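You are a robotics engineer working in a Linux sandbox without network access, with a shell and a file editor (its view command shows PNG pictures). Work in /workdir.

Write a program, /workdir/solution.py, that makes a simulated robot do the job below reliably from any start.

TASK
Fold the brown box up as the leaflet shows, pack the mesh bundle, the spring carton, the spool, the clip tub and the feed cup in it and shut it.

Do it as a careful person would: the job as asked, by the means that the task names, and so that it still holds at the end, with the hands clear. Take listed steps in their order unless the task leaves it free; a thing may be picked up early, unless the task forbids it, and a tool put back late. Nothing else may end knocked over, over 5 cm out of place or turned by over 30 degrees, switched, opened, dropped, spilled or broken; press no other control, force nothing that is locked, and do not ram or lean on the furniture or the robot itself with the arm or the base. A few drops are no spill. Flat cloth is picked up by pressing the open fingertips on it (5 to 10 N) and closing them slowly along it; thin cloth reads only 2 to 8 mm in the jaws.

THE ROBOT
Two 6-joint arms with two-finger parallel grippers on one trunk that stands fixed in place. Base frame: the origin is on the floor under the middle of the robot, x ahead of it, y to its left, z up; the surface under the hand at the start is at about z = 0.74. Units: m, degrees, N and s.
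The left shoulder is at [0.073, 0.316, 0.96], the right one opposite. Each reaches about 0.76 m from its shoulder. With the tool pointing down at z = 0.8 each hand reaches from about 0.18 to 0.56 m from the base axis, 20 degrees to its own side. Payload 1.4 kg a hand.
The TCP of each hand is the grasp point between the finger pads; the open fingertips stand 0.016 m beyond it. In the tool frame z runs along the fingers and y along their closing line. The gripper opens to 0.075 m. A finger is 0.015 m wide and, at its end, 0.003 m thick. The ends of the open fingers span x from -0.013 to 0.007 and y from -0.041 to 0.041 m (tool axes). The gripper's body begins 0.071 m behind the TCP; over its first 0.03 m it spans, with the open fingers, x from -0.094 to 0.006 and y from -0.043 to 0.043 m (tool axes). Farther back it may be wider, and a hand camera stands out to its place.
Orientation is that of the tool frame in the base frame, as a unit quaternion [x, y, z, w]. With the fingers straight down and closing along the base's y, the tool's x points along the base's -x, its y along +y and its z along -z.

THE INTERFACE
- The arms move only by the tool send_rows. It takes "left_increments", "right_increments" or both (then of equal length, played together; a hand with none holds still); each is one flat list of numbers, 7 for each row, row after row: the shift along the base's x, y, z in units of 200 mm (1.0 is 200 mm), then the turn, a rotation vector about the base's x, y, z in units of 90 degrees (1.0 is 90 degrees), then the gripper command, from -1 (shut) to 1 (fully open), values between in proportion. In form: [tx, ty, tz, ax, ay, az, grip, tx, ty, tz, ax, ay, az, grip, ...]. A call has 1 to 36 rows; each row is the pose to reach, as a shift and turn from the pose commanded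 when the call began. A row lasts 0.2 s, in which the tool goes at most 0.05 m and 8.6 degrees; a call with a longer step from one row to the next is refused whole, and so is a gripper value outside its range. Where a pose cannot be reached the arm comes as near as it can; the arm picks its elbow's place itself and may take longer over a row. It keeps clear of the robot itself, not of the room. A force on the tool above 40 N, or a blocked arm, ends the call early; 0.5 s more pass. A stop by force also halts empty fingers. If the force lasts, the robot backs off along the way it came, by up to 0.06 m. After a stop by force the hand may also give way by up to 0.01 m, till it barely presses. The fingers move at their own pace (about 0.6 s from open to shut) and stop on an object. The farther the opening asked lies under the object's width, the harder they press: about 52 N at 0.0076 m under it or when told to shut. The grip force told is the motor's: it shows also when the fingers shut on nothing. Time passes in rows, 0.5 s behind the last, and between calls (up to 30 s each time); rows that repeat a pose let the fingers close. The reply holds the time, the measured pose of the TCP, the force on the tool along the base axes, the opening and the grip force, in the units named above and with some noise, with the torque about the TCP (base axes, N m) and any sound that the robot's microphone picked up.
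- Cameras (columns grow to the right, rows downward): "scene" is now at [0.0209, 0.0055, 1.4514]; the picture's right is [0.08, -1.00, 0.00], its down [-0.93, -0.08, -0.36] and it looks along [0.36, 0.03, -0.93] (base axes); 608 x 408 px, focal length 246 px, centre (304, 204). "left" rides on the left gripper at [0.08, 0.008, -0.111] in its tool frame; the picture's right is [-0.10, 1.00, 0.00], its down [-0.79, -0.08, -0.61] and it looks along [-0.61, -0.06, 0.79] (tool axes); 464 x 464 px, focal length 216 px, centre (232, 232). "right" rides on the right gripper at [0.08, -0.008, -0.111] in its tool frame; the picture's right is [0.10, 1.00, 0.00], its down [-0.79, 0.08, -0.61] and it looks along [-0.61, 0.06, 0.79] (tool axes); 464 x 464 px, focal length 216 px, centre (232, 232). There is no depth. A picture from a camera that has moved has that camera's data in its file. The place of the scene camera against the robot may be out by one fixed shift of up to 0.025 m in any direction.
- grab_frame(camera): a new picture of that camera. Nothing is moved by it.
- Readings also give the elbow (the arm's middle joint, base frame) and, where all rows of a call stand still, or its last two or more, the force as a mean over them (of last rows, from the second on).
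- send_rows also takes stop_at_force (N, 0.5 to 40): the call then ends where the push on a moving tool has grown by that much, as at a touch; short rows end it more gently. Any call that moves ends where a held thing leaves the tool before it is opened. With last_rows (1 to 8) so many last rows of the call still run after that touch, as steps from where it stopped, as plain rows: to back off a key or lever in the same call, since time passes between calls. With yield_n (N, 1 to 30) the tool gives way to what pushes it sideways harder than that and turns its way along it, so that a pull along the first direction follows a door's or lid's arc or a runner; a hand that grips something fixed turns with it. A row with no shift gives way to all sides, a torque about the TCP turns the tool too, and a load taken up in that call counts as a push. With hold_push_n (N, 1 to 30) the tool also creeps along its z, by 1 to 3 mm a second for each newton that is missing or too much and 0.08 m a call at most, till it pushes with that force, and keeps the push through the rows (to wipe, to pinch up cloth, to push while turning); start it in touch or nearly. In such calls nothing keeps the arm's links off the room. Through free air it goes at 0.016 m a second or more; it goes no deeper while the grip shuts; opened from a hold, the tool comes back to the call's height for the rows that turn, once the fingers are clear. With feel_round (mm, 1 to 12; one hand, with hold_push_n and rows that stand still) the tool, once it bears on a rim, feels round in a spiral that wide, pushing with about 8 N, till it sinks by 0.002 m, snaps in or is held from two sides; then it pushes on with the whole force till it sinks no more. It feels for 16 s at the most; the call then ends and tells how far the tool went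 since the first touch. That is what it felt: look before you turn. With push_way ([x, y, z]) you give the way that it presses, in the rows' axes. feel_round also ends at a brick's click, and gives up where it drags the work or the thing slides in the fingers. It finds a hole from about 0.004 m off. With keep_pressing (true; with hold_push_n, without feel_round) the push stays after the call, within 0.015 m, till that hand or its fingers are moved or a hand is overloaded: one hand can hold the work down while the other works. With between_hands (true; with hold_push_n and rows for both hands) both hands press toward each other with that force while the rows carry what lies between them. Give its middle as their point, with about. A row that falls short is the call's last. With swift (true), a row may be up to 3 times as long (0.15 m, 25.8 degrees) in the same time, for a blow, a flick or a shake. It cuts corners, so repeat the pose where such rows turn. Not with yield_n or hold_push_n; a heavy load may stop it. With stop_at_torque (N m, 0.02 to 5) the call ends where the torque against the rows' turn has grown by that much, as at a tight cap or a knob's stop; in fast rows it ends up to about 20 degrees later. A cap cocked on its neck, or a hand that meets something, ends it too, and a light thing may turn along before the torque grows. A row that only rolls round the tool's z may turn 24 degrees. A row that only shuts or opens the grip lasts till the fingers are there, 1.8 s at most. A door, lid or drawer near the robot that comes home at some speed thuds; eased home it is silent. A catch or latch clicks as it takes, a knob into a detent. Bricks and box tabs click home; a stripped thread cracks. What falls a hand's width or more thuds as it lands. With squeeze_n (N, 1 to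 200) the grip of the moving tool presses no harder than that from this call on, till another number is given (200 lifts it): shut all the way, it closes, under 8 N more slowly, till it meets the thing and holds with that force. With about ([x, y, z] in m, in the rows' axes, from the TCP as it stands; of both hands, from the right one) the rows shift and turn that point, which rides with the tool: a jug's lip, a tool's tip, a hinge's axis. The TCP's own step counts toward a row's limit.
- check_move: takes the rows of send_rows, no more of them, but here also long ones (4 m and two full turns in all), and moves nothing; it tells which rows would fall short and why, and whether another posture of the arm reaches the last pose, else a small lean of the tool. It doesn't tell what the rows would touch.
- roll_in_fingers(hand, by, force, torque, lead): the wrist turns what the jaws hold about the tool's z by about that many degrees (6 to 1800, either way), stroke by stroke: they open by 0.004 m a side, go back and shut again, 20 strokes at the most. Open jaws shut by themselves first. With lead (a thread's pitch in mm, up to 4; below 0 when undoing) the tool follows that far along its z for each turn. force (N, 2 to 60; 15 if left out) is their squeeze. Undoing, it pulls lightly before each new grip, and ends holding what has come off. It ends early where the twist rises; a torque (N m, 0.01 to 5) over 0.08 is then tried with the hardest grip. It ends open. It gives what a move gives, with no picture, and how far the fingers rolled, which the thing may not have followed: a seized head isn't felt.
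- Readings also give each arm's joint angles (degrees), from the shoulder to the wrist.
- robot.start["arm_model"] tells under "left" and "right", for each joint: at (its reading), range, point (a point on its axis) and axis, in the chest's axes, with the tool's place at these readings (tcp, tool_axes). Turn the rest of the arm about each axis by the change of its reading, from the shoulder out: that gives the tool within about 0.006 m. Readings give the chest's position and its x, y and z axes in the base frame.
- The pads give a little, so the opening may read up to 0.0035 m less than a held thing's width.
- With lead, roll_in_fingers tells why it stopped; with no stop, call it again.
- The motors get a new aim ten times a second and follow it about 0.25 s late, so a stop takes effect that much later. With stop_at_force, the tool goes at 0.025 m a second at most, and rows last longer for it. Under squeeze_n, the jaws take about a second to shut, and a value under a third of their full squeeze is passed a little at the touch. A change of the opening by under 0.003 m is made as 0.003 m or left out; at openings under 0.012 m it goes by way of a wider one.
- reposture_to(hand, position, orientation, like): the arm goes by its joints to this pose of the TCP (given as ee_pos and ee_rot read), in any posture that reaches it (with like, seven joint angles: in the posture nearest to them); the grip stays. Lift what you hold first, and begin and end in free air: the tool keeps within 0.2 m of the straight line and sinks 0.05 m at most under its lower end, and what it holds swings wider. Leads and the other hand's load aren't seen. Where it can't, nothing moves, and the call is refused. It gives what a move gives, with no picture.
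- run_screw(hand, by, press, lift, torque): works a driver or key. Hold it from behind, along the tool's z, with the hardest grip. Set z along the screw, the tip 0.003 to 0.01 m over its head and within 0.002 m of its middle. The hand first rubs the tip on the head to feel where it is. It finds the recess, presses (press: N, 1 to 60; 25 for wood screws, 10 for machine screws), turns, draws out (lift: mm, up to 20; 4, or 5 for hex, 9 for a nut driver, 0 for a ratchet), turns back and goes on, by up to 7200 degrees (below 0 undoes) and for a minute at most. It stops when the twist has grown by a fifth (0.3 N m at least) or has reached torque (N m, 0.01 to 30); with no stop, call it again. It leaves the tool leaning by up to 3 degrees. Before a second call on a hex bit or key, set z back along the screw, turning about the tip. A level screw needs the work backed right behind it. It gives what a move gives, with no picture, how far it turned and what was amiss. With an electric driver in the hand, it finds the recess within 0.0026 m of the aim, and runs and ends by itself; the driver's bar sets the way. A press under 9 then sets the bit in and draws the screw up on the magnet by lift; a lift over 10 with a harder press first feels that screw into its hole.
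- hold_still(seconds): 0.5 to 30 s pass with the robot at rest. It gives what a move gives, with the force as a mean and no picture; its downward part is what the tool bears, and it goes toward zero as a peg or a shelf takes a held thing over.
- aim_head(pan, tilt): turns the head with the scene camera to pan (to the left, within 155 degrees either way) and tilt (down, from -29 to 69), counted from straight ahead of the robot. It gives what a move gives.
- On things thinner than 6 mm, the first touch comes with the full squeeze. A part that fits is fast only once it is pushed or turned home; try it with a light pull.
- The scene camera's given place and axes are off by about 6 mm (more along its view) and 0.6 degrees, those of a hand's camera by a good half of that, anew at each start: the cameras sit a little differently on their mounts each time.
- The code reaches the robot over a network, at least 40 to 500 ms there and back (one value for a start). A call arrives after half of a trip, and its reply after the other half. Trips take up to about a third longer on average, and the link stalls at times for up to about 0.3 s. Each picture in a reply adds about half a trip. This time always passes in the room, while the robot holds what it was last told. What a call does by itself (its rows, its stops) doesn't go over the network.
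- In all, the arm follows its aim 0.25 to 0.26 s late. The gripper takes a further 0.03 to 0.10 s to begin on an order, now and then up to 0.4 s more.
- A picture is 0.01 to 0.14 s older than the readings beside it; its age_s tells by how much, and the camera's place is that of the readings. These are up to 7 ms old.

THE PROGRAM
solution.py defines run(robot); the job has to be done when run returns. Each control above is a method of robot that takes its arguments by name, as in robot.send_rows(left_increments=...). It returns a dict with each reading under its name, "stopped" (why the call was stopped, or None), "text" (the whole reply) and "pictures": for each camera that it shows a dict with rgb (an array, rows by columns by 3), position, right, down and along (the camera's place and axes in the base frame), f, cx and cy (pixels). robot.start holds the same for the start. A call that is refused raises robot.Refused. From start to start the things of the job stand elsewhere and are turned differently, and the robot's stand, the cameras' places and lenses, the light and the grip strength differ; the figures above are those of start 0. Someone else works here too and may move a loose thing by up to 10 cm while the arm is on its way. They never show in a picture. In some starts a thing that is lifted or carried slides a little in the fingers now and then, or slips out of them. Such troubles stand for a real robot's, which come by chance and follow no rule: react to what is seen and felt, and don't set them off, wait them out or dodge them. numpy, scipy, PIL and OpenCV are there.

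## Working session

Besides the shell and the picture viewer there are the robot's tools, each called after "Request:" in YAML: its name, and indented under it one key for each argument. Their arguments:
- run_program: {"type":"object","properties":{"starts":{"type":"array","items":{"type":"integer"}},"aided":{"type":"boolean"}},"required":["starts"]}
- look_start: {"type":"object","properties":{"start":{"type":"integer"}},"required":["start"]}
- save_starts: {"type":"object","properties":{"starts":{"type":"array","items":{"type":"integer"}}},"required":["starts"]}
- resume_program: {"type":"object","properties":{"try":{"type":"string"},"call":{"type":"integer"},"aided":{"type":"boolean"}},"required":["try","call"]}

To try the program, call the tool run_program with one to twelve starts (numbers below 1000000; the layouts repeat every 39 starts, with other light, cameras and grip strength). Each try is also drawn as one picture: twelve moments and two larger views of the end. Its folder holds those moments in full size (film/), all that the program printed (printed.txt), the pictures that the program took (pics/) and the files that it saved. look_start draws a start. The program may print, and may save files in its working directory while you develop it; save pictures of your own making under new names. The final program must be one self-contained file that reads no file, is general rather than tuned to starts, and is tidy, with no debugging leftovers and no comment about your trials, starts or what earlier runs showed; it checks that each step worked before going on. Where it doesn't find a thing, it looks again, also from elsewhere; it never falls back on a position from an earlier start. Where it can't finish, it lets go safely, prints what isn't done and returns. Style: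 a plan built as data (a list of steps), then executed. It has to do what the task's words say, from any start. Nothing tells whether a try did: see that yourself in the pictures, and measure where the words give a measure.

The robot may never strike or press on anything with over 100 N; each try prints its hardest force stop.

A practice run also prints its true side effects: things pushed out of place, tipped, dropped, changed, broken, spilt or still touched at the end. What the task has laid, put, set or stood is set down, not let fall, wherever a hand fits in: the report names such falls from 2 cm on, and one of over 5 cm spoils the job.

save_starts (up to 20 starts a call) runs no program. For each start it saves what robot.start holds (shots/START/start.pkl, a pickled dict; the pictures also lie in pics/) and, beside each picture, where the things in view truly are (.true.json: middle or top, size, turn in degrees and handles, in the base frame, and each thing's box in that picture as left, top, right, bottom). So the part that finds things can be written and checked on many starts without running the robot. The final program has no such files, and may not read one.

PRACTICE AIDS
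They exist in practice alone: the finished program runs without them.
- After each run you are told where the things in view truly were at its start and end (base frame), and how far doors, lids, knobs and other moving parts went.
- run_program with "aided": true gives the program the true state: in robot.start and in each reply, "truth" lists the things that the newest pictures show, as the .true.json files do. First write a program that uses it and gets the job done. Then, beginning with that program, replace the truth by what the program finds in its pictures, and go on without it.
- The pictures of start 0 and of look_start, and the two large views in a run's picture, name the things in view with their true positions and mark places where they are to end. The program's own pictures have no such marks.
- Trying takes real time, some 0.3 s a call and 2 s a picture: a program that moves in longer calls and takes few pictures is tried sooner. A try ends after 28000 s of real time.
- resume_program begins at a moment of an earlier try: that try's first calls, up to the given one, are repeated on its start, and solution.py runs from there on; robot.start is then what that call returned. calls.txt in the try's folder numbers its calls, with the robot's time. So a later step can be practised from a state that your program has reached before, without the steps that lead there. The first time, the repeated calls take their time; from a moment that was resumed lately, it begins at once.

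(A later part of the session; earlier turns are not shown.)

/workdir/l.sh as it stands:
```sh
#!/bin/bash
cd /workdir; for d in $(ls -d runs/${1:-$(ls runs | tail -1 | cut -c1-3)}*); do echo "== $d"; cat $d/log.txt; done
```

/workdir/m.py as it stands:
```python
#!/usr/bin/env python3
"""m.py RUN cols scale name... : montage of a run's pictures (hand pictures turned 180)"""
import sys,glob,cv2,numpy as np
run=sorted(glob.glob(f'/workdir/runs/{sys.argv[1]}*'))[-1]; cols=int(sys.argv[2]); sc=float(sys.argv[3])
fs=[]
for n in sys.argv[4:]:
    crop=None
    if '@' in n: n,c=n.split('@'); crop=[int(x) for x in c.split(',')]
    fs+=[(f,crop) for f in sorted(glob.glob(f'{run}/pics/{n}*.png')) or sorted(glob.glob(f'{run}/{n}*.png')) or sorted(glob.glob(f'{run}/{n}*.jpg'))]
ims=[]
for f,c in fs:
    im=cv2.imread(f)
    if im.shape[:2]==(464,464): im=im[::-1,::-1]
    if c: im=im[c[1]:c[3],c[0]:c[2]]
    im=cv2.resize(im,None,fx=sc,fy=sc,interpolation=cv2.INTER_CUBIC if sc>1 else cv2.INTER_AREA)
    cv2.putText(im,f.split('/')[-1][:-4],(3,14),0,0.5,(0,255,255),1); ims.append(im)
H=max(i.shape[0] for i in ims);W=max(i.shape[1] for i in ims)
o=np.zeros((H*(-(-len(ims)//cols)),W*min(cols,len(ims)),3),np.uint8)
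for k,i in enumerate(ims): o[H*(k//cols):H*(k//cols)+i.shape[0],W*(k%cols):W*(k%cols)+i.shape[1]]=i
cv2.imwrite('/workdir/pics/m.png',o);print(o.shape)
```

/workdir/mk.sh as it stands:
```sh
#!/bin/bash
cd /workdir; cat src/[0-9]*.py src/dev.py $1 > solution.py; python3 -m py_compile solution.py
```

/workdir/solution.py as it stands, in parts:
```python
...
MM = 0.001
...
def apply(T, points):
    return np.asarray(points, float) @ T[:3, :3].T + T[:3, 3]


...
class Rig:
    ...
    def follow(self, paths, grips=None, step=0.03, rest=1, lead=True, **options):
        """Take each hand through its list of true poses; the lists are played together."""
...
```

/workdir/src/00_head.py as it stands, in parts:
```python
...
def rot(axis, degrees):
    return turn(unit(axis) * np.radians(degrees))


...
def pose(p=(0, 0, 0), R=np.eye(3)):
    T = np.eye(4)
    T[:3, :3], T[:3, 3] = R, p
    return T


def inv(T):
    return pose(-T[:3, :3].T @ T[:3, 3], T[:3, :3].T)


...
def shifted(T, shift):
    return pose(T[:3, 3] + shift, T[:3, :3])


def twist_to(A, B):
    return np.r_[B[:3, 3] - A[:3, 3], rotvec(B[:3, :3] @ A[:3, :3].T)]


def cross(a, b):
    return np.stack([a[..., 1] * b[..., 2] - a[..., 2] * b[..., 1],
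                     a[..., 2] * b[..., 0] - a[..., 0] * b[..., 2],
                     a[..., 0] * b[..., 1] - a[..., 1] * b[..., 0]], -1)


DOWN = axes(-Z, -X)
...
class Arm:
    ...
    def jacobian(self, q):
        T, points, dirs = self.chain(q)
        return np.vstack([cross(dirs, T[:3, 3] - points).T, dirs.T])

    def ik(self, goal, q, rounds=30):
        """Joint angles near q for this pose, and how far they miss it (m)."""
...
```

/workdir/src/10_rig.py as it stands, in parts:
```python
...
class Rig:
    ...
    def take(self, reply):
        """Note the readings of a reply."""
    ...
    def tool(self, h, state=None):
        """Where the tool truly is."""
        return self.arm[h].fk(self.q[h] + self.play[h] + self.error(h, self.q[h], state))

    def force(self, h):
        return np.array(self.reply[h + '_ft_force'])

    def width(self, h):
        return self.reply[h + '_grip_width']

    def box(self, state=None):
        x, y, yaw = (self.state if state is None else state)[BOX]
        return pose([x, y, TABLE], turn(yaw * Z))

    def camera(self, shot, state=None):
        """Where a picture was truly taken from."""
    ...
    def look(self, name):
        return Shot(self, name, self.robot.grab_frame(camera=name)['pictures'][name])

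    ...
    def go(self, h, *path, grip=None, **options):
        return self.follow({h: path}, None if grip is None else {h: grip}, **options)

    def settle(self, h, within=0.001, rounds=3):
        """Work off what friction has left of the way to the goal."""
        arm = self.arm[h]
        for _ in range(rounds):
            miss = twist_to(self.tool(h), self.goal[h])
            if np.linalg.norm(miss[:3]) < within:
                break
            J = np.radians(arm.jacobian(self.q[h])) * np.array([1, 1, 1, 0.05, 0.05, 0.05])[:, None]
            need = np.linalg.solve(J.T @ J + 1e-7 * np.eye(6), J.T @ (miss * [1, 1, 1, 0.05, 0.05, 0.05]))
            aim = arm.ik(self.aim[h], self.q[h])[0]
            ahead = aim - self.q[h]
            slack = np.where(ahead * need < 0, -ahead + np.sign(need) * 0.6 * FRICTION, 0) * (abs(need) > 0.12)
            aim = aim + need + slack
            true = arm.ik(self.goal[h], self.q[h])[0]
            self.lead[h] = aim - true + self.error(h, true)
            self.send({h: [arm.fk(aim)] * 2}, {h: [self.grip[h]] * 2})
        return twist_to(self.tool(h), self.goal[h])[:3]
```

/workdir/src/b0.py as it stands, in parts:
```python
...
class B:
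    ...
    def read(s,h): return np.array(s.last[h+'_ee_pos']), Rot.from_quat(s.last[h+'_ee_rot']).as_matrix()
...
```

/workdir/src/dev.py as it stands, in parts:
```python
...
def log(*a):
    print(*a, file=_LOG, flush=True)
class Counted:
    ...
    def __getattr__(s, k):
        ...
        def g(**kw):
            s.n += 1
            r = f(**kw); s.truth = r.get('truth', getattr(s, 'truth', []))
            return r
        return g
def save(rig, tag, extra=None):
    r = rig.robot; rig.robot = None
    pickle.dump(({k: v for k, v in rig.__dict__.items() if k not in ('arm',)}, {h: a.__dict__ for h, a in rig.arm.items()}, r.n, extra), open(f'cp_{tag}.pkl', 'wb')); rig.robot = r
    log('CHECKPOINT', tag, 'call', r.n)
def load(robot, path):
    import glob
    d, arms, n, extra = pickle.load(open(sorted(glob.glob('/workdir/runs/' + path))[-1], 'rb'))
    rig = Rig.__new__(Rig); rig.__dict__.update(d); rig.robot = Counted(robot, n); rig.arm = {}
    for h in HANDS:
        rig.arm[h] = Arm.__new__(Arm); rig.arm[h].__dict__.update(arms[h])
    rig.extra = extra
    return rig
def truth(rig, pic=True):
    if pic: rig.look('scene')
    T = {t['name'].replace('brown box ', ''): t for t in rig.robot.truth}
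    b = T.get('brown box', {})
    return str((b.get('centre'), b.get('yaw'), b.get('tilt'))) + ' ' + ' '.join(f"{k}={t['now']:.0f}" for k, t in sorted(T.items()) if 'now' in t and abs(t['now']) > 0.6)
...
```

```bash
cd /workdir; tail -16 runs/006*/calls.txt | cut -c1-250; ls runs/006*/pics/*.png | tail -4;  ./m.py 006 3 1 $(ls runs/006*/pics/*.png | tail -3 | xargs -n1 basename | cut -c1-3) film/11
```

```text
25 42.1 s send_rows
26 42.2 s grab_frame
27 46.2 s send_rows
28 50.6 s send_rows
29 51.6 s send_rows
30 52.5 s send_rows
31 53.5 s send_rows
32 53.6 s grab_frame
33 55.2 s send_rows
34 56.2 s send_rows
35 57.2 s send_rows
36 58.1 s send_rows
37 58.2 s grab_frame
38 60.4 s send_rows
39 60.5 s grab_frame
40 62.5 s send_rows
runs/006_start25/pics/032_scene.png
runs/006_start25/pics/039_left.png
runs/006_start25/pics/045_left.png
runs/006_start25/pics/047_left.png
(928, 1920, 3)
```

View /workdir/pics/m.png

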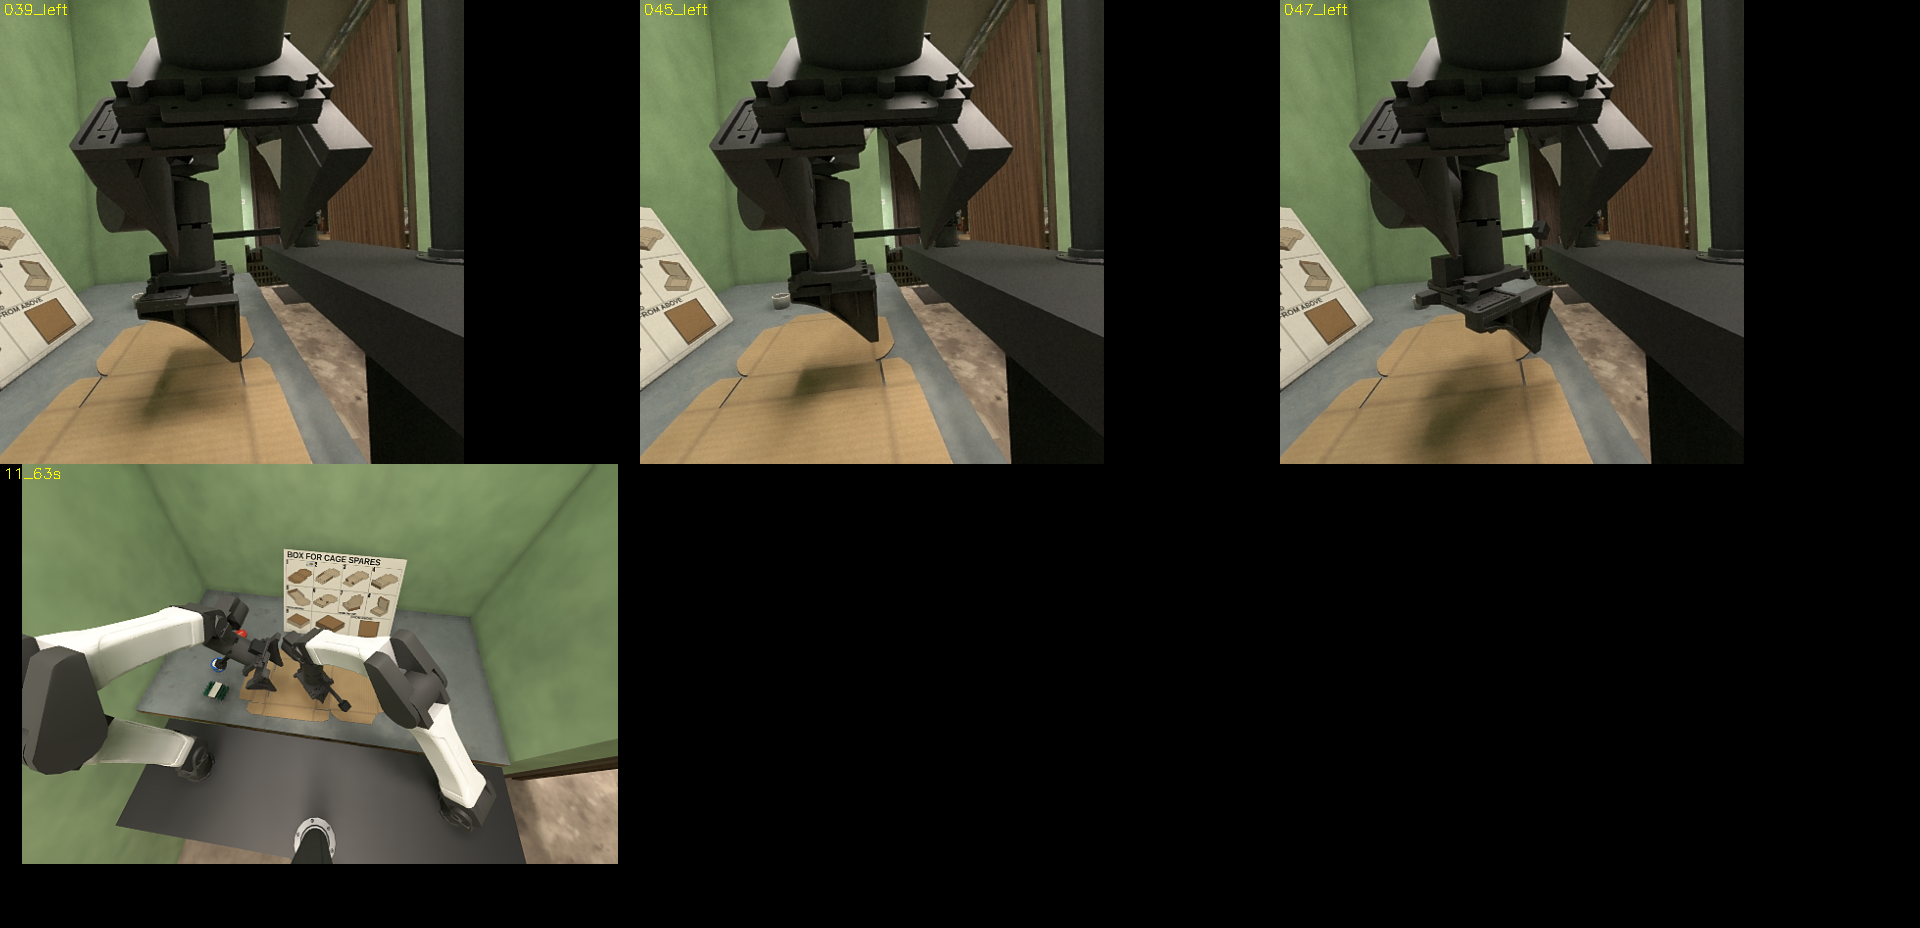

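```bash
cd /workdir; python3 - <<'E'
s=open('/workdir/src/dev.py').read()
s=s.replace("            return r\n","""            extra = [l for l in r['text'].split('\\n') if not l.startswith(('left_', 'right_', 'chest', 'head', 'time_s', 'left joints allow', 'right joints allow'))]
            if extra and k != 'grab_frame': log('   !', s.n, k, extra, r.get('stopped'))
            return r
""")
open('/workdir/src/dev.py','w').write(s)
E
cat > e.py <<'E'
def run(robot):
    rig = load(robot,'006*/cp_cal.pkl')
    B=rig.box(); c=B[:3,3]
    shots=[]
    rig.go('left', pose([0.30,0.16,0.93], rot(X,-50)@rot(Z,-90)@DOWN))
    rig.go('right', pose([0.30,0.03,0.80], DOWN))
    r=rig.robot.check_move(right_increments=[0,0,0,0,0,.25,1,0,0,0,0,0,.5,1,0,0,0,0,0,1,1]); log(r['text'],list(r))
    rig.go('right', pose([0.30,0.03,0.80], rot(Z,90)@DOWN)); log(rig.reply['text'])
    rig.go('right', pose([0.30,0.03,0.80], DOWN)); log(np.degrees(twist_to(rig.tool('right'),rig.goal['right'])[3:]))
    rig.go('left', pose([0.32,0.17,0.80], rot(X,-40)@rot(Z,-90)@DOWN))
    for yaw,g in ((0,.075),(0,0),(90,.075),(90,0),(45,0),(135,0.0)):
        rig.go('right', pose([0.32,0.06,0.765], rot(X,10)@rot(Z,yaw)@DOWN), grip=g, rest=4); log(np.degrees(twist_to(rig.tool('right'),rig.goal['right'])[3:]))
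        s=rig.look('left'); shots.append((s.rgb,s.f,s.centre,inv(rig.tool('right'))@rig.camera(s),rig.width('right')))
    pickle.dump(shots,open('shots.pkl','wb'))
    rig.go('left', pose([0.25,0.36,0.97], DOWN))
    # stiffness
    for R in (rot(Z,45)@DOWN, rot(X,35)@rot(Z,90)@DOWN):
        T=pose(c+[0,0,0.003+0.016+0.006],R); rig.go('right',shifted(T,.02*Z),T); log('settle',rig.settle('right')*1000)
        for k in list(range(1,12))+list(range(10,-1,-2)):
            rig.go('right',shifted(T,-.003*k*Z)); log(k*3, (rig.tool('right')[:3,3]-c)*1000, np.degrees(twist_to(T,rig.tool('right'))[3:]), rig.force('right'))
    log(truth(rig))
E
./mk.sh e.py
```

```text
(no output)
```

Request:
resume_program:
  try: "006_start25"
  call: 26
  aided: true

```text
start 25: the program crashed; ended at 82 s after 21 calls; force stops 0; side effects: none; picture: runs/007_start25/film.png
truly, at the start (base frame, m): brown box middle [0.378, 0.141, 0.741], turned -178.0 degrees; mesh bundle middle [0.301, 0.398, 0.75], turned -98.0 degrees; brown box inside top [0.379, 0.139, 0.743], turned -178.0 degrees; spring carton middle [0.365, -0.343, 0.753], turned -99.0 degrees; spool middle [0.402, 0.428, 0.752], turned 62.0 degrees; clip tub middle [0.54, 0.387, 0.754], turned -44.0 degrees; feed cup middle [0.518, -0.258, 0.755], turned 28.0 degrees; brown box wall top middle [0.375, 0.274, 0.741], turned to -0.0 degrees (shut 90.0, open 0.0); brown box inner wall middle [0.374, 0.299, 0.741], turned to 0.0 degrees (shut 90.0, open 0.0); brown box front wall middle [0.376, 0.249, 0.741], turned to -0.0 degrees (shut 90.0, open 0.0); brown box right front ear middle [0.263, 0.248, 0.741], turned to -0.0 degrees (shut 90.0, open 0.0); brown box right side middle [0.265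, 0.138, 0.741], turned to 0.0 degrees (shut 90.0, open 0.0); brown box left front ear middle [0.488, 0.254, 0.741], turned to -0.0 degrees (shut 90.0, open 0.0); brown box left side middle [0.492, 0.144, 0.741], turned to 0.0 degrees (shut 90.0, open 0.0); brown box lid flap middle [0.387, -0.169, 0.741], turned to 0.0 degrees (shut 90.0, open 0.0); brown box back wall middle [0.381, 0.033, 0.741], turned to -0.0 degrees (shut 90.0, open 0.0)
truly, at the end (base frame, m): brown box middle [0.383, 0.141, 0.741], turned -178.0 degrees; mesh bundle middle [0.301, 0.398, 0.75], turned -98.0 degrees; brown box inside top [0.383, 0.139, 0.743], turned -178.0 degrees; spring carton middle [0.365, -0.343, 0.753], turned -99.0 degrees; spool middle [0.402, 0.428, 0.752], turned 62.0 degrees; clip tub middle [0.54, 0.387, 0.754], turned -44.0 degrees; feed cup middle [0.518, -0.258, 0.755], turned 28.0 degrees; brown box back wall middle [0.388, 0.033, 0.742], turned to 0.0 degrees (shut 90.0, open 0.0); brown box right side middle [0.27, 0.136, 0.742], turned to 0.0 degrees (shut 90.0, open 0.0); brown box right back ear middle [0.275, 0.029, 0.742], turned to 0.1 degrees (shut 90.0, open 0.0); brown box front wall middle [0.379, 0.249, 0.742], turned to 0.0 degrees (shut 90.0, open 0.0); brown box left side middle [0.496, 0.146, 0.741], turned to 0.0 degrees (shut 90.0, open 0.0); brown box right front ear middle [0.266, 0.246, 0.742], turned to 0.0 degrees (shut 90.0, open 0.0); brown box left back ear middle [0.501, 0.038, 0.742], turned to 0.1 degrees (shut 90.0, open 0.0); brown box wall top middle [0.377, 0.274, 0.742], turned to 0.0 degrees (shut 90.0, open 0.0); brown box lid middle [0.392, -0.07, 0.742], turned to -0.0 degrees (shut 90.0, open 0.0)
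truly, parts that move: brown box wall top turns from 90 (shut) to 0 (open) degrees: -0 at the start, -0 to -0 on the way, 0 at the end; brown box inner wall turns from 90 (shut) to 0 (open) degrees: 0 at the start, 0 to 0 on the way, 0 at the end; brown box front wall turns from 90 (shut) to 0 (open) degrees: -0 at the start, -0 to -0 on the way, 0 at the end; brown box right front ear turns from 90 (shut) to 0 (open) degrees: -0 at the start, -0 to -0 on the way, 0 at the end; brown box right side turns from 90 (shut) to 0 (open) degrees: 0 at the start, 0 to 0 on the way, 0 at the end; brown box left front ear turns from 90 (shut) to 0 (open) degrees: -0 at the start, -0 to -0 on the way, -0 at the end; brown box left side turns from 90 (shut) to 0 (open) degrees: 0 at the start, 0 to 0 on the way, 0 at the end; brown box lid flap turns from 90 (shut) to 0 (open) degrees: 0 at the start, 0 to 0 on the way, 0 at the end
Traceback (most recent call last):
  File "solution.py", line 470, in run
    T=pose(c+[0,0,0.003+0.016+0.006],R); rig.go('right',shifted(T,.02*Z),T); log('settle',rig.settle('right')*1000)
                                                                                          ~~~~~~~~~~^^^^^^^^^
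  File "solution.py", line 286, in settle
    self.send({h: [arm.fk(aim)] * 2}, {h: [self.grip[h]] * 2})
    ~~~~~~~~~^^^^^^^^^^^^^^^^^^^^^^^^^^^^^^^^^^^^^^^^^^^^^^^^^
  File "solution.py", line 235, in send
    stopped = self.take(self.robot.send_rows(**rows, **options))['stopped']
                        ~~~~~~~~~~~~~~~~~~~~^^^^^^^^^^^^^^^^^^^
  File "solution.py", line 414, in g
    r = f(**kw); s.truth = r.get('truth', getattr(s, 'truth', []))
Refused: row 1 steps farther than a row can; nothing moved
```

```bash
cd /workdir; ./l.sh
```

```text
== runs/007_start25
   ! 29 check_move ['right hand would fall short: row 3 (row 3: the arm would meet the other arm; short by 0.0 m and 48.0 degrees; no clear posture reaches the last pose from here; it does with the tool turned by [10.0, 11.0, -1.0] degrees about the base axes)'] None
right hand would fall short: row 3 (row 3: the arm would meet the other arm; short by 0.0 m and 48.0 degrees; no clear posture reaches the last pose from here; it does with the tool turned by [10.0, 11.0, -1.0] degrees about the base axes) ['stopped', 'text', 'right hand would fall short', 'truth', 'pictures']
   ! 30 send_rows ['right hand out of reach, approached as far as the arm can: row 8 (row 8: the arm would meet the other arm; short by 0.0 m and 8.0 degrees)'] None
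time_s: 52.2
left_ee_pos: [0.2955, 0.1624, 0.9264]
left_ee_rot: [0.627, 0.654, -0.313, 0.285]
left_ft_force: [-3.0, 0.4, 0.2]
left_ft_torque: [0.04, 0.0, 0.02]
left_grip_width: 0.0749
left_grasp_force: 0.1
left_joint angles: [9.1, -5.7, 0.0, 128.6, 48.1, 40.6, -74.4]
left_elbow: [0.0542, 0.301, 1.223]
right_ee_pos: [0.2912, 0.039, 0.8038]
right_ee_rot: [-0.371, 0.928, 0.021, -0.008]
right_ft_force: [-1.8, -3.6, -0.6]
right_ft_torque: [0.04, 0.03, -0.04]
right_grip_width: 0.0749
right_grasp_force: 0.0
right_joint angles: [53.6, 48.1, 0.0, 77.2, 54.2, 87.5, 10.0]
right_elbow: [0.188, -0.1259, 1.136]
right hand out of reach, approached as far as the arm can: row 8 (row 8: the arm would meet the other arm; short by 0.0 m and 8.0 degrees)
right joints allow a turn about the tool's z of: [110.0, 0.0]
chest position: [0.0, 0.0001, 0.96]
chest axes: [[1.0, 0.0, 0.0], [0.0, 1.0, 0.0], [0.0, 0.0, 1.0]]
head pan, tilt: [8.7, 58.4]
[ 0.3 -1.3 47.1]
[ 0.7 -9.2 46.1]
[ 0.2 -9.4 46. ]
[ 0.1 -8.1 46.1]
[ 0.1 -8.  46.1]
[ 1.  -9.  46.2]
[ 1.2 -8.  46.7]
   ! 45 send_rows ['the right forearm leant on something, up to 6 N'] None
   ! 46 send_rows ["right hand out of reach, approached as far as the arm can: row 9 (row 9: the arm can't take that pose from this posture; short by 0.004 m and 2.0 degrees)"] None
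```

```bash
cd /workdir; python3 - <<'E'
s=open('/workdir/src/10_rig.py').read()
s=s.replace("""            stopped = self.take(self.robot.send_rows(**rows, **options))['stopped']
""","""            reply = self.take(self.robot.send_rows(**rows, **options))
            stopped = reply['stopped'] or ('out of reach' if 'out of reach' in reply['text'] else None)
""")
s=s.replace("aim = aim + need + slack","aim = aim + np.clip(need, -1.2, 1.2) + slack")
open('/workdir/src/10_rig.py','w').write(s)
E
cat > e.py <<'E'
def run(robot):
    rig = load(robot,'006*/cp_cal.pkl')
    B=rig.box(); c=B[:3,3]
    shots=[]
    rig.go('left', pose([0.33,0.22,0.82], rot(X,-35)@rot(Z,-90)@DOWN))
    for yaw,g in ((0,.075),(0,0),(45,0),(90,0),(90,.075),(135,0.0)):
        rig.go('right', pose([0.33,0.09,0.775], rot(X,20)@rot(Z,yaw)@DOWN), grip=g, rest=4); log(np.degrees(twist_to(rig.tool('right'),rig.goal['right'])[3:]))
        s=rig.look('left'); shots.append((s.rgb,s.f,s.centre,inv(rig.tool('right'))@rig.camera(s),rig.width('right')))
    pickle.dump(shots,open('shots.pkl','wb'))
    rig.go('left', pose([0.25,0.36,0.97], DOWN))
    # stiffness
    c=c+[-.03,-.08,0]
    for R in (rot(Z,45)@DOWN, rot(X,35)@rot(Z,90)@DOWN):
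        T=pose(c+[0,0,0.003+0.016+0.006],R); rig.go('right',shifted(T,.02*Z),T); log('settle',rig.settle('right')*1000)
        for k in list(range(1,12))+list(range(10,-1,-2)):
            rig.go('right',shifted(T,-.003*k*Z)); log(k*3, (rig.tool('right')[:3,3]-c)*1000, np.degrees(twist_to(T,rig.tool('right'))[3:]), rig.force('right'))
    log(truth(rig))
E
./mk.sh e.py
cat > a7.py <<'E'
import pickle,glob,cv2,numpy as np
S=pickle.load(open(sorted(glob.glob('runs/*/shots.pkl'))[-1],'rb'));out=[]
for (rgb,f,c,T,w),(plane,off) in zip([S[1],S[0],S[3],S[4]],[('xz',0),('xz',None),('yz',.006),('yz',.006)]):
    a,z=np.meshgrid(np.arange(-110,70,.4) if plane=='xz' else np.arange(-90,90,.4),np.arange(-150,30,.4))
    if off is None: off=np.sign(T[1,3])*w/2
    P=np.stack([a/1000,0*a+off,z/1000] if plane=='xz' else [0*a+off,a/1000,z/1000],-1)
    L=(P-T[:3,3])@T[:3,:3];U=(c+f*L[...,:2]/L[...,2:]).astype('f4');im=cv2.remap(rgb,U,None,cv2.INTER_CUBIC)[...,::-1];im=(255*(im/255.)**.55).astype('u1')
    for aa in range(-100,90,20):
        for zz in range(-140,30,20):
            p=(int((aa-a[0,0])/.4),int((zz+150)/.4));cv2.circle(im,p,1+2*(aa==0 and zz==0),(0,0,255),-1)
    print(T[:3,3].round(3));out.append(im)
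cv2.imwrite('pics/m.png',np.hstack(out))
E
```

```text
(no output)
```

Request:
resume_program:
  try: "006_start25"
  call: 26
  aided: true

```text
start 25: the program ran to its end; ended at 111 s after 54 calls; force stops 0; side effects: none; picture: runs/008_start25/film.png
truly, at the start (base frame, m): brown box middle [0.378, 0.141, 0.741], turned -178.0 degrees; mesh bundle middle [0.301, 0.398, 0.75], turned -98.0 degrees; brown box inside top [0.379, 0.139, 0.743], turned -178.0 degrees; spring carton middle [0.365, -0.343, 0.753], turned -99.0 degrees; spool middle [0.402, 0.428, 0.752], turned 62.0 degrees; clip tub middle [0.54, 0.387, 0.754], turned -44.0 degrees; feed cup middle [0.518, -0.258, 0.755], turned 28.0 degrees; brown box wall top middle [0.375, 0.274, 0.741], turned to -0.0 degrees (shut 90.0, open 0.0); brown box inner wall middle [0.374, 0.299, 0.741], turned to 0.0 degrees (shut 90.0, open 0.0); brown box front wall middle [0.376, 0.249, 0.741], turned to -0.0 degrees (shut 90.0, open 0.0); brown box right front ear middle [0.263, 0.248, 0.741], turned to -0.0 degrees (shut 90.0, open 0.0); brown box right side middle [0.265, 0.138, 0.741], turned to 0.0 degrees (shut 90.0, open 0.0); brown box left front ear middle [0.488, 0.254, 0.741], turned to -0.0 degrees (shut 90.0, open 0.0); brown box left side middle [0.492, 0.144, 0.741], turned to 0.0 degrees (shut 90.0, open 0.0); brown box lid flap middle [0.387, -0.169, 0.741], turned to 0.0 degrees (shut 90.0, open 0.0); brown box back wall middle [0.381, 0.033, 0.741], turned to -0.0 degrees (shut 90.0, open 0.0)
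truly, at the end (base frame, m): brown box middle [0.381, 0.145, 0.741], turned -178.0 degrees; mesh bundle middle [0.301, 0.398, 0.75], turned -98.0 degrees; brown box inside top [0.381, 0.144, 0.743], turned -178.0 degrees; spring carton middle [0.365, -0.343, 0.753], turned -99.0 degrees; spool middle [0.402, 0.428, 0.752], turned 62.0 degrees; clip tub middle [0.54, 0.387, 0.754], turned -44.0 degrees; brown box back wall middle [0.384, 0.037, 0.741], turned to 0.0 degrees (shut 90.0, open 0.0); brown box right back ear middle [0.271, 0.035, 0.742], turned to 0.1 degrees (shut 90.0, open 0.0); brown box right side middle [0.268, 0.142, 0.742], turned to 0.1 degrees (shut 90.0, open 0.0); brown box lid middle [0.387, -0.066, 0.741], turned to -0.0 degrees (shut 90.0, open 0.0); brown box right lid wing middle [0.283, -0.071, 0.742], turned to 0.0 degrees (shut 90.0, open 0.0); brown box left back ear middle [0.497, 0.041, 0.742], turned to 0.0 degrees (shut 90.0, open 0.0); brown box left side middle [0.494, 0.148, 0.742], turned to 0.0 degrees (shut 90.0, open 0.0); brown box left lid wing middle [0.49, -0.066, 0.741], turned to -0.0 degrees (shut 90.0, open 0.0); brown box front wall middle [0.378, 0.254, 0.741], turned to -0.0 degrees (shut 90.0, open 0.0); brown box right front ear middle [0.265, 0.253, 0.742], turned to -0.0 degrees (shut 90.0, open 0.0)
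truly, parts that move: brown box wall top turns from 90 (shut) to 0 (open) degrees: -0 at the start, -0 to -0 on the way, -0 at the end; brown box inner wall turns from 90 (shut) to 0 (open) degrees: 0 at the start, 0 to 0 on the way, 0 at the end; brown box front wall turns from 90 (shut) to 0 (open) degrees: -0 at the start, -0 to -0 on the way, -0 at the end; brown box right front ear turns from 90 (shut) to 0 (open) degrees: -0 at the start, -0 to -0 on the way, -0 at the end; brown box right side turns from 90 (shut) to 0 (open) degrees: 0 at the start, 0 to 0.1 on the way, 0.1 at the end; brown box left front ear turns from 90 (shut) to 0 (open) degrees: -0 at the start, -0 to -0 on the way, -0 at the end; brown box left side turns from 90 (shut) to 0 (open) degrees: 0 at the start, 0 to 0 on the way, 0 at the end; brown box lid flap turns from 90 (shut) to 0 (open) degrees: 0 at the start, 0 to 0 on the way, 0 at the end
```

```bash
cd /workdir; ./l.sh; python3 a7.py
```

```text
== runs/008_start25
[-0.1  0.3  0.1]
[-0.2  0.2  0.2]
[ 0.  -0.1  0.2]
[ 0.4 -0.1  0. ]
[ 0.4  0.1 -0.3]
[ 0.5 -0.2 -0. ]
settle [-0.1  0.2  0.4]
3 [ 0.1 -0.4 22.2] [-0.2  0.   0.1] [-0.9  0.   1.1]
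6 [-0.1 -1.1 17.8] [-0.4  0.2  0.1] [-1.  -0.8  0.8]
9 [ 0.3 -0.6 16.9] [-0.3  0.1  0.1] [-0.7  0.5  2.7]
12 [ 0.4 -0.7 16.5] [-0.3  0.1  0.1] [-2.  -1.1  3.6]
15 [ 0.3 -0.8 16.2] [-0.3  0.1  0.1] [0.6 2.6 4.2]
18 [ 0.3 -0.8 16.1] [-0.3  0.1  0.1] [0.9 2.3 5.7]
21 [ 0.4 -0.7 15.7] [-0.3  0.1  0.1] [0.6 2.3 6.5]
24 [ 0.4 -0.7 15.5] [-0.3  0.1  0.1] [-0.2  1.7  7.7]
27 [ 0.4 -0.7 15.3] [-0.3  0.1  0.1] [0.8 1.3 7.9]
30 [ 0.4 -0.7 15.2] [-0.3  0.1  0.1] [-2.9 -1.5  9. ]
33 [ 0.4 -0.7 15.1] [-0.3  0.1  0.1] [-0.6  0.9 10.1]
30 [ 0.5 -0.4 15.3] [-0.3  0.1 -0. ] [1.5 2.9 7.9]
24 [ 0.4 -0.8 15.9] [-0.2 -0.  -0. ] [3.1 4.9 3.5]
18 [ 1.8  0.8 16.6] [ 0.1 -0.3 -0.1] [2.9 3.5 1.2]
12 [ 1.9  0.7 16.7] [ 0.1 -0.3 -0.1] [-0.6 -2.   0.8]
6 [ 1.  -0.4 19.5] [-0.2 -0.  -0.1] [-0.8 -1.4 -0.5]
0 [ 0.2 -1.4 22.2] [-0.5  0.2 -0.1] [-0.8  1.  -1. ]
settle [-0.1  0.1  0.7]
3 [ 2.7  2.8 25.5] [ 0.7 -0.3 -0.2] [0.3 0.7 1. ]
6 [ 0.7  1.1 19.3] [ 0.3  0.2 -0.1] [ 0.3 -0.9  1.4]
9 [ 0.6  0.9 18.7] [ 0.2  0.2 -0.1] [-0.4 -0.2  2.8]
12 [ 1.2  1.5 18.9] [ 0.4  0.1 -0.1] [ 0.4 -1.3  3.9]
15 [ 1.5  1.9 18.2] [ 0.4  0.  -0.1] [-0.6 -0.7  6. ]
18 [ 2.2  3.3 18. ] [ 0.9 -0.2 -0. ] [ 0.  -1.4  7.6]
21 [ 2.9  3.9 17.9] [ 1.2 -0.4 -0. ] [-3.1 -3.7  9.1]
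24 [ 2.2  4.5 17.1] [ 1.5 -0.1  0.1] [-3.  -4.3 10.1]
27 [ 2.4  4.9 16.9] [ 1.8 -0.   0.1] [-3.3 -5.3 11.6]
30 [ 2.5  6.1 17. ] [2.1 0.  0.1] [-3.9 -4.9 12.2]
33 [ 2.6  6.9 16.4] [2.5 0.2 0.2] [-5.4 -6.3 13.4]
30 [ 3.2  7.1 16.6] [2.6 0.1 0.2] [-1.8 -4.1  8.7]
24 [ 3.3  7.2 17.3] [2.7 0.1 0.2] [-1.7 -1.3  5.2]
18 [ 3.2  7.1 17.8] [2.6 0.2 0.2] [1.1 0.5 1. ]
12 [ 3.2  6.6 18.3] [2.5 0.1 0.1] [ 0.4  1.7 -1. ]
6 [ 1.   1.9 18.8] [ 1.2  0.7 -0.2] [ 0.2 -0.4 -1.5]
0 [-1.3 -0.8 22.2] [ 0.5  1.2 -0.2] [ 0.1  0.4 -0.8]
([0.381, 0.145, 0.741], -178.0, 0) 
[-0.006  0.28   0.01 ]
[-0.006  0.281  0.009]
[-0.284 -0.008  0.003]
[-0.284 -0.01   0.004]
```

View /workdir/pics/m.png

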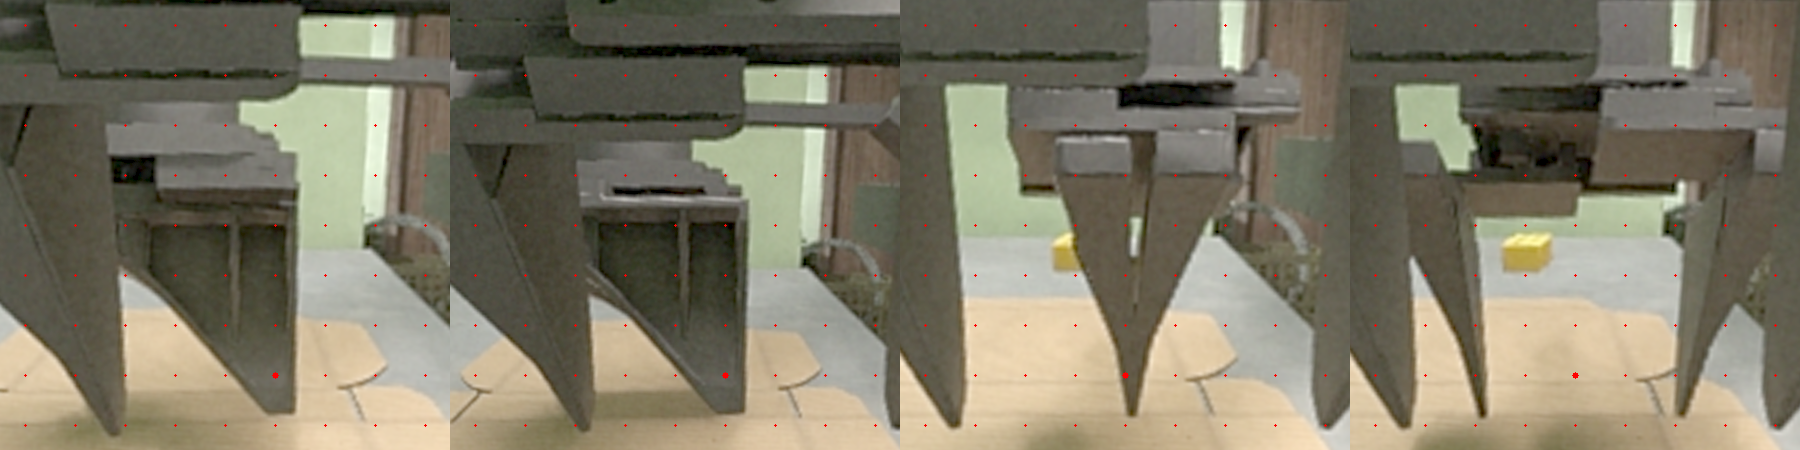

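```bash
cd /workdir
cat >> src/dev.py <<'E'
TIP = np.array([0.002, 0, 0.0155])
def at(B, p, R, point=TIP):
    """tool pose with its point at p (box frame, mm), R in the world"""
    return pose(apply(B, np.array(p) * MM) - R @ point, R)
def tipin(rig, h, point=TIP):
    return apply(inv(rig.box()) @ rig.tool(h), point) * 1000
E
cat > e.py <<'E'
def run(robot):
    rig = load(robot,'006*/cp_cal.pkl'); B=rig.box()
    Rr=rot(X,35)@rot(Z,20)@DOWN
    Rl=rot(Y,-20)@rot(X,-15)@rot(Z,-90)@DOWN
    rig.follow({'right':[at(B,(30,60,60),Rr),at(B,(30,60,10),Rr)],'left':[at(B,(145,-30,60),Rl),at(B,(145,-30,8),Rl)]},{'left':0,'right':0})
    rig.settle('right');rig.settle('left')
    rig.go('right',at(B,(30,60,-20),Rr),step=.01); log(tipin(rig,'right'),rig.force('right'))
    rig.go('left',at(B,(145,-30,-6),Rl),step=.005); log(tipin(rig,'left'),rig.force('left'))
    low=np.array([.007,0,.0155])
    for p in [(138,-30,-4),(133,-30,-3),(129,-30,-2),(128,-30,3),(127,-30,8),(125,-30,14),(120,-30,20),(112,-30,25),(104,-30,28),(96,-30,28)]:
        rig.go('left',at(B,p,Rl),step=.005); log(p,tipin(rig,'left'),rig.force('left'),truth(rig)); rig.look('left')
    for x in (96,85,75,65):
        rig.go('left',at(B,(x,-30,28),Rl),step=.01); log(x,tipin(rig,'left'),rig.force('left'),truth(rig))
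        rig.go('left',at(B,(140,-30,20),Rl),step=.01); log('   released',truth(rig))
    rig.take(rig.robot.hold_still(seconds=20)); log('   later',truth(rig))
E
./mk.sh e.py
```

```text
(no output)
```

Request:
resume_program:
  try: "006_start25"
  call: 26
  aided: true

```text
start 25: the program ran to its end; ended at 102 s after 51 calls; force stops 0; side effects: spares is still touched; picture: runs/009_start25/film.png
truly, at the start (base frame, m): brown box middle [0.378, 0.141, 0.741], turned -178.0 degrees; mesh bundle middle [0.301, 0.398, 0.75], turned -98.0 degrees; brown box inside top [0.379, 0.139, 0.743], turned -178.0 degrees; spring carton middle [0.365, -0.343, 0.753], turned -99.0 degrees; spool middle [0.402, 0.428, 0.752], turned 62.0 degrees; clip tub middle [0.54, 0.387, 0.754], turned -44.0 degrees; feed cup middle [0.518, -0.258, 0.755], turned 28.0 degrees; brown box wall top middle [0.375, 0.274, 0.741], turned to -0.0 degrees (shut 90.0, open 0.0); brown box inner wall middle [0.374, 0.299, 0.741], turned to 0.0 degrees (shut 90.0, open 0.0); brown box front wall middle [0.376, 0.249, 0.741], turned to -0.0 degrees (shut 90.0, open 0.0); brown box right front ear middle [0.263, 0.248, 0.741], turned to -0.0 degrees (shut 90.0, open 0.0); brown box right side middle [0.265, 0.138, 0.741], turned to 0.0 degrees (shut 90.0, open 0.0); brown box left front ear middle [0.488, 0.254, 0.741], turned to -0.0 degrees (shut 90.0, open 0.0); brown box left side middle [0.492, 0.144, 0.741], turned to 0.0 degrees (shut 90.0, open 0.0); brown box lid flap middle [0.387, -0.169, 0.741], turned to 0.0 degrees (shut 90.0, open 0.0); brown box back wall middle [0.381, 0.033, 0.741], turned to -0.0 degrees (shut 90.0, open 0.0)
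truly, at the end (base frame, m): brown box middle [0.384, 0.164, 0.741], turned -179.0 degrees; mesh bundle middle [0.301, 0.398, 0.75], turned -98.0 degrees; brown box inside top [0.384, 0.162, 0.743], turned -179.0 degrees; spool middle [0.402, 0.428, 0.752], turned 62.0 degrees; clip tub middle [0.54, 0.387, 0.754], turned -44.0 degrees; brown box back wall middle [0.386, 0.055, 0.741], turned to 0.0 degrees (shut 90.0, open 0.0); brown box right side middle [0.271, 0.162, 0.742], turned to 0.1 degrees (shut 90.0, open 0.0); brown box right back ear middle [0.273, 0.054, 0.742], turned to 0.1 degrees (shut 90.0, open 0.0); brown box right front ear middle [0.27, 0.272, 0.742], turned to -0.0 degrees (shut 90.0, open 0.0); brown box lid middle [0.387, -0.048, 0.742], turned to -0.0 degrees (shut 90.0, open 0.0); brown box left back ear middle [0.499, 0.057, 0.742], turned to 0.1 degrees (shut 90.0, open 0.0); brown box right lid wing middle [0.284, -0.052, 0.742], turned to 0.0 degrees (shut 90.0, open 0.0); brown box left side middle [0.498, 0.165, 0.742], turned to 0.1 degrees (shut 90.0, open 0.0); brown box front wall middle [0.383, 0.272, 0.742], turned to 0.2 degrees (shut 90.0, open 0.0); brown box left lid wing middle [0.491, -0.049, 0.742], turned to -0.0 degrees (shut 90.0, open 0.0); brown box wall top middle [0.383, 0.297, 0.742], turned to -0.0 degrees (shut 90.0, open 0.0)
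truly, parts that move: brown box wall top turns from 90 (shut) to 0 (open) degrees: -0 at the start, -0 to -0 on the way, -0 at the end; brown box inner wall turns from 90 (shut) to 0 (open) degrees: 0 at the start, 0 to 0 on the way, 0 at the end; brown box front wall turns from 90 (shut) to 0 (open) degrees: -0 at the start, -0 to 0.2 on the way, 0.2 at the end; brown box right front ear turns from 90 (shut) to 0 (open) degrees: -0 at the start, -0 to -0 on the way, -0 at the end; brown box right side turns from 90 (shut) to 0 (open) degrees: 0 at the start, 0 to 0.1 on the way, 0.1 at the end; brown box left front ear turns from 90 (shut) to 0 (open) degrees: -0 at the start, -0 to -0 on the way, -0 at the end; brown box left side turns from 90 (shut) to 0 (open) degrees: 0 at the start, 0 to 0.1 on the way, 0.1 at the end; brown box lid flap turns from 90 (shut) to 0 (open) degrees: 0 at the start, 0 to 0 on the way, 0 at the end
```

```bash
cd /workdir; ./l.sh
```

```text
== runs/009_start25
   ! 27 send_rows ["left hand out of reach, approached as far as the arm can: row 14 (row 14: the arm would meet the robot's body; short by 0.013 m and 5.0 degrees)"] None
[26.3 49.1  1.4] [-2.5 -4.8  8. ]
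   ! 29 send_rows ["left hand out of reach, approached as far as the arm can: row 12 (row 12: the arm would meet the robot's body; short by 0.003 m and 1.0 degrees)"] None
[147.  -50.1  30.3] [0.1 1.3 1.3]
   ! 30 send_rows ["left hand out of reach, approached as far as the arm can: row 1 (row 1: the arm would meet the robot's body; short by 0.008 m and 1.0 degrees)"] None
(138, -30, -4) [147.  -50.1  30.2] [0.9 0.6 1.7] ([0.384, 0.161, 0.741], -179.0, 0) 
   ! 33 send_rows ["left hand out of reach, approached as far as the arm can: row 1 (row 1: the arm would meet the robot's body; short by 0.007 m and 1.0 degrees)"] None
(133, -30, -3) [147.  -50.1  30.2] [0.5 1.2 1.6] ([0.384, 0.161, 0.741], -179.0, 0) 
   ! 36 send_rows ["left hand out of reach, approached as far as the arm can: row 1 (row 1: the arm would meet the robot's body; short by 0.006 m and 1.0 degrees)"] None
(129, -30, -2) [147.1 -50.1  30.1] [0.1 0.6 2.2] ([0.384, 0.161, 0.741], -179.0, 0) 
   ! 39 send_rows ["left hand out of reach, approached as far as the arm can: row 1 (row 1: the arm would meet the robot's body; short by 0.005 m and 1.0 degrees)"] None
(128, -30, 3) [146.3 -49.7  28.6] [0.3 0.3 1.9] ([0.384, 0.161, 0.741], -179.0, 0) 
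(127, -30, 8) [128.6 -30.9   6.6] [-2.5  0.   2.6] ([0.384, 0.161, 0.741], -179.0, 0) 
(125, -30, 14) [125.1 -29.2  14.5] [ 0.4 -1.1 -2.9] ([0.384, 0.161, 0.741], -179.0, 0) 
(120, -30, 20) [119.8 -29.7  19.9] [-2.  -0.7 -3. ] ([0.384, 0.161, 0.741], -179.0, 0) 
(112, -30, 25) [112.1 -29.9  24.7] [-0.2 -1.  -2.3] ([0.384, 0.161, 0.741], -179.0, 0) 
(104, -30, 28) [104.7 -30.3  27.7] [-2.   0.9 -1.7] ([0.384, 0.162, 0.741], -179.0, 0) 
(96, -30, 28) [ 97.  -30.2  26.8] [-3.2  0.6 -0.3] ([0.384, 0.162, 0.741], -179.0, 0) 
96 [ 96.9 -30.2  26.8] [-2.2  1.2  0.4] ([0.384, 0.162, 0.741], -179.0, 0) 
   ! 62 send_rows ["left hand out of reach, approached as far as the arm can: row 5 (row 5: the arm would meet the robot's body; short by 0.007 m and 0.0 degrees)"] None
   released ([0.384, 0.162, 0.741], -179.0, 0) 
85 [ 83.8 -29.7  29.2] [-3.5  0.6  1.3] ([0.384, 0.162, 0.741], -179.0, 0) 
   ! 66 send_rows ["left hand out of reach, approached as far as the arm can: row 6 (row 6: the arm would meet the robot's body; short by 0.005 m and 0.0 degrees)"] None
   released ([0.384, 0.162, 0.741], -179.0, 0) 
75 [ 73.5 -29.8  27.4] [-3.6  0.5  1.1] ([0.384, 0.162, 0.741], -179.0, 0) 
   ! 70 send_rows ["left hand out of reach, approached as far as the arm can: row 7 (row 7: the arm would meet the robot's body; short by 0.005 m and 0.0 degrees)"] None
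   released ([0.384, 0.162, 0.741], -179.0, 0) 
65 [ 64.8 -29.7  28.5] [-3.4  0.6  1.1] ([0.384, 0.163, 0.741], -179.0, 0) 
   ! 74 send_rows ["left hand out of reach, approached as far as the arm can: row 8 (row 8: the arm would meet the robot's body; short by 0.006 m and 0.0 degrees)"] None
   released ([0.384, 0.163, 0.741], -179.0, 0) 
   later ([0.384, 0.164, 0.741], -179.0, 0) 
```

```bash
cd /workdir; cat > e.py <<'E'
def run(robot):
    rig = load(robot,'006*/cp_cal.pkl'); B=rig.box(); D=[]; h='right'
    def chk(T):
        r=robot.check_move(**{h+'_increments':[float(v) for v in np.r_[twist_to(rig.aim[h],T)/np.repeat([.2,np.pi/2],3),0]]}); return r['text'][-150:]
    for z in (.76,.80,.86):
      for R,n in ((rot(Z,90)@DOWN,'cam right'),(DOWN,'cam near')):
        rig.go(h,pose([.36,-.1,.9],R),pose([.36,-.1,z+.01],R),grip=0); log(z,n,rig.aim[h][:3,3]*1000,chk(shifted(rig.aim[h],-.3*X)))
    rig.go(h,pose([.36,-.1,.9],DOWN))
    for p,R in (((.40,-.24),DOWN),((.44,-.21),rot(X,30)@rot(Y,-20)@rot(Z,50)@DOWN),((.29,-.23),rot(X,-20)@rot(Z,80)@DOWN)):
        T=pose(np.r_[p,.74]-R@TIP,R); rig.go(h,shifted(T,.06*Z),shifted(T,.008*Z)); rig.settle(h)
        for d in [(0,0,-10),(0,0,-20),(0,0,-30),(0,0,-45),(8,0,-45),(16,0,-45),(-8,0,-45),(-16,0,-45),(0,0,-45),(0,8,-45),(0,16,-45),(0,-8,-45),(0,-16,-45),(0,0,-45),(0,0,-25)]:
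            rig.go(h,shifted(T,np.array(d)*MM),rest=4,lead=False); a=rig.arm[h]
            D.append((a.ik(rig.aim[h],rig.q[h])[0]-rig.q[h],a.jacobian(rig.q[h]),np.r_[rig.force(h),rig.reply[h+'_ft_torque']],apply(rig.tool(h),TIP),rig.tool(h)[:3,:3]@TIP))
        rig.go(h,shifted(T,.06*Z))
    pickle.dump(D,open('stiff.pkl','wb'))
E
./mk.sh e.py
cat > a8.py <<'E'
import pickle,glob,numpy as np
np.set_printoptions(precision=2,suppress=True,linewidth=170)
D=pickle.load(open(sorted(glob.glob('runs/*/stiff.pkl'))[-1],'rb'))
E=np.array([d[0] for d in D]);T=np.array([-d[1].T@np.r_[d[2][:3],np.cross(d[4],d[2][:3])] for d in D]);T2=np.array([-d[1].T@d[2] for d in D])
for t in (T,T2): print('kp',np.array([np.polyfit(np.radians(E[:,j]),t[:,j],1)[0] for j in range(6)]),'corr',np.array([np.corrcoef(E[:,j],t[:,j])[0,1] for j in range(6)]))
for d in D[:30]: print(d[0],d[2],d[3]*1000)
E
```

```text
(no output)
```

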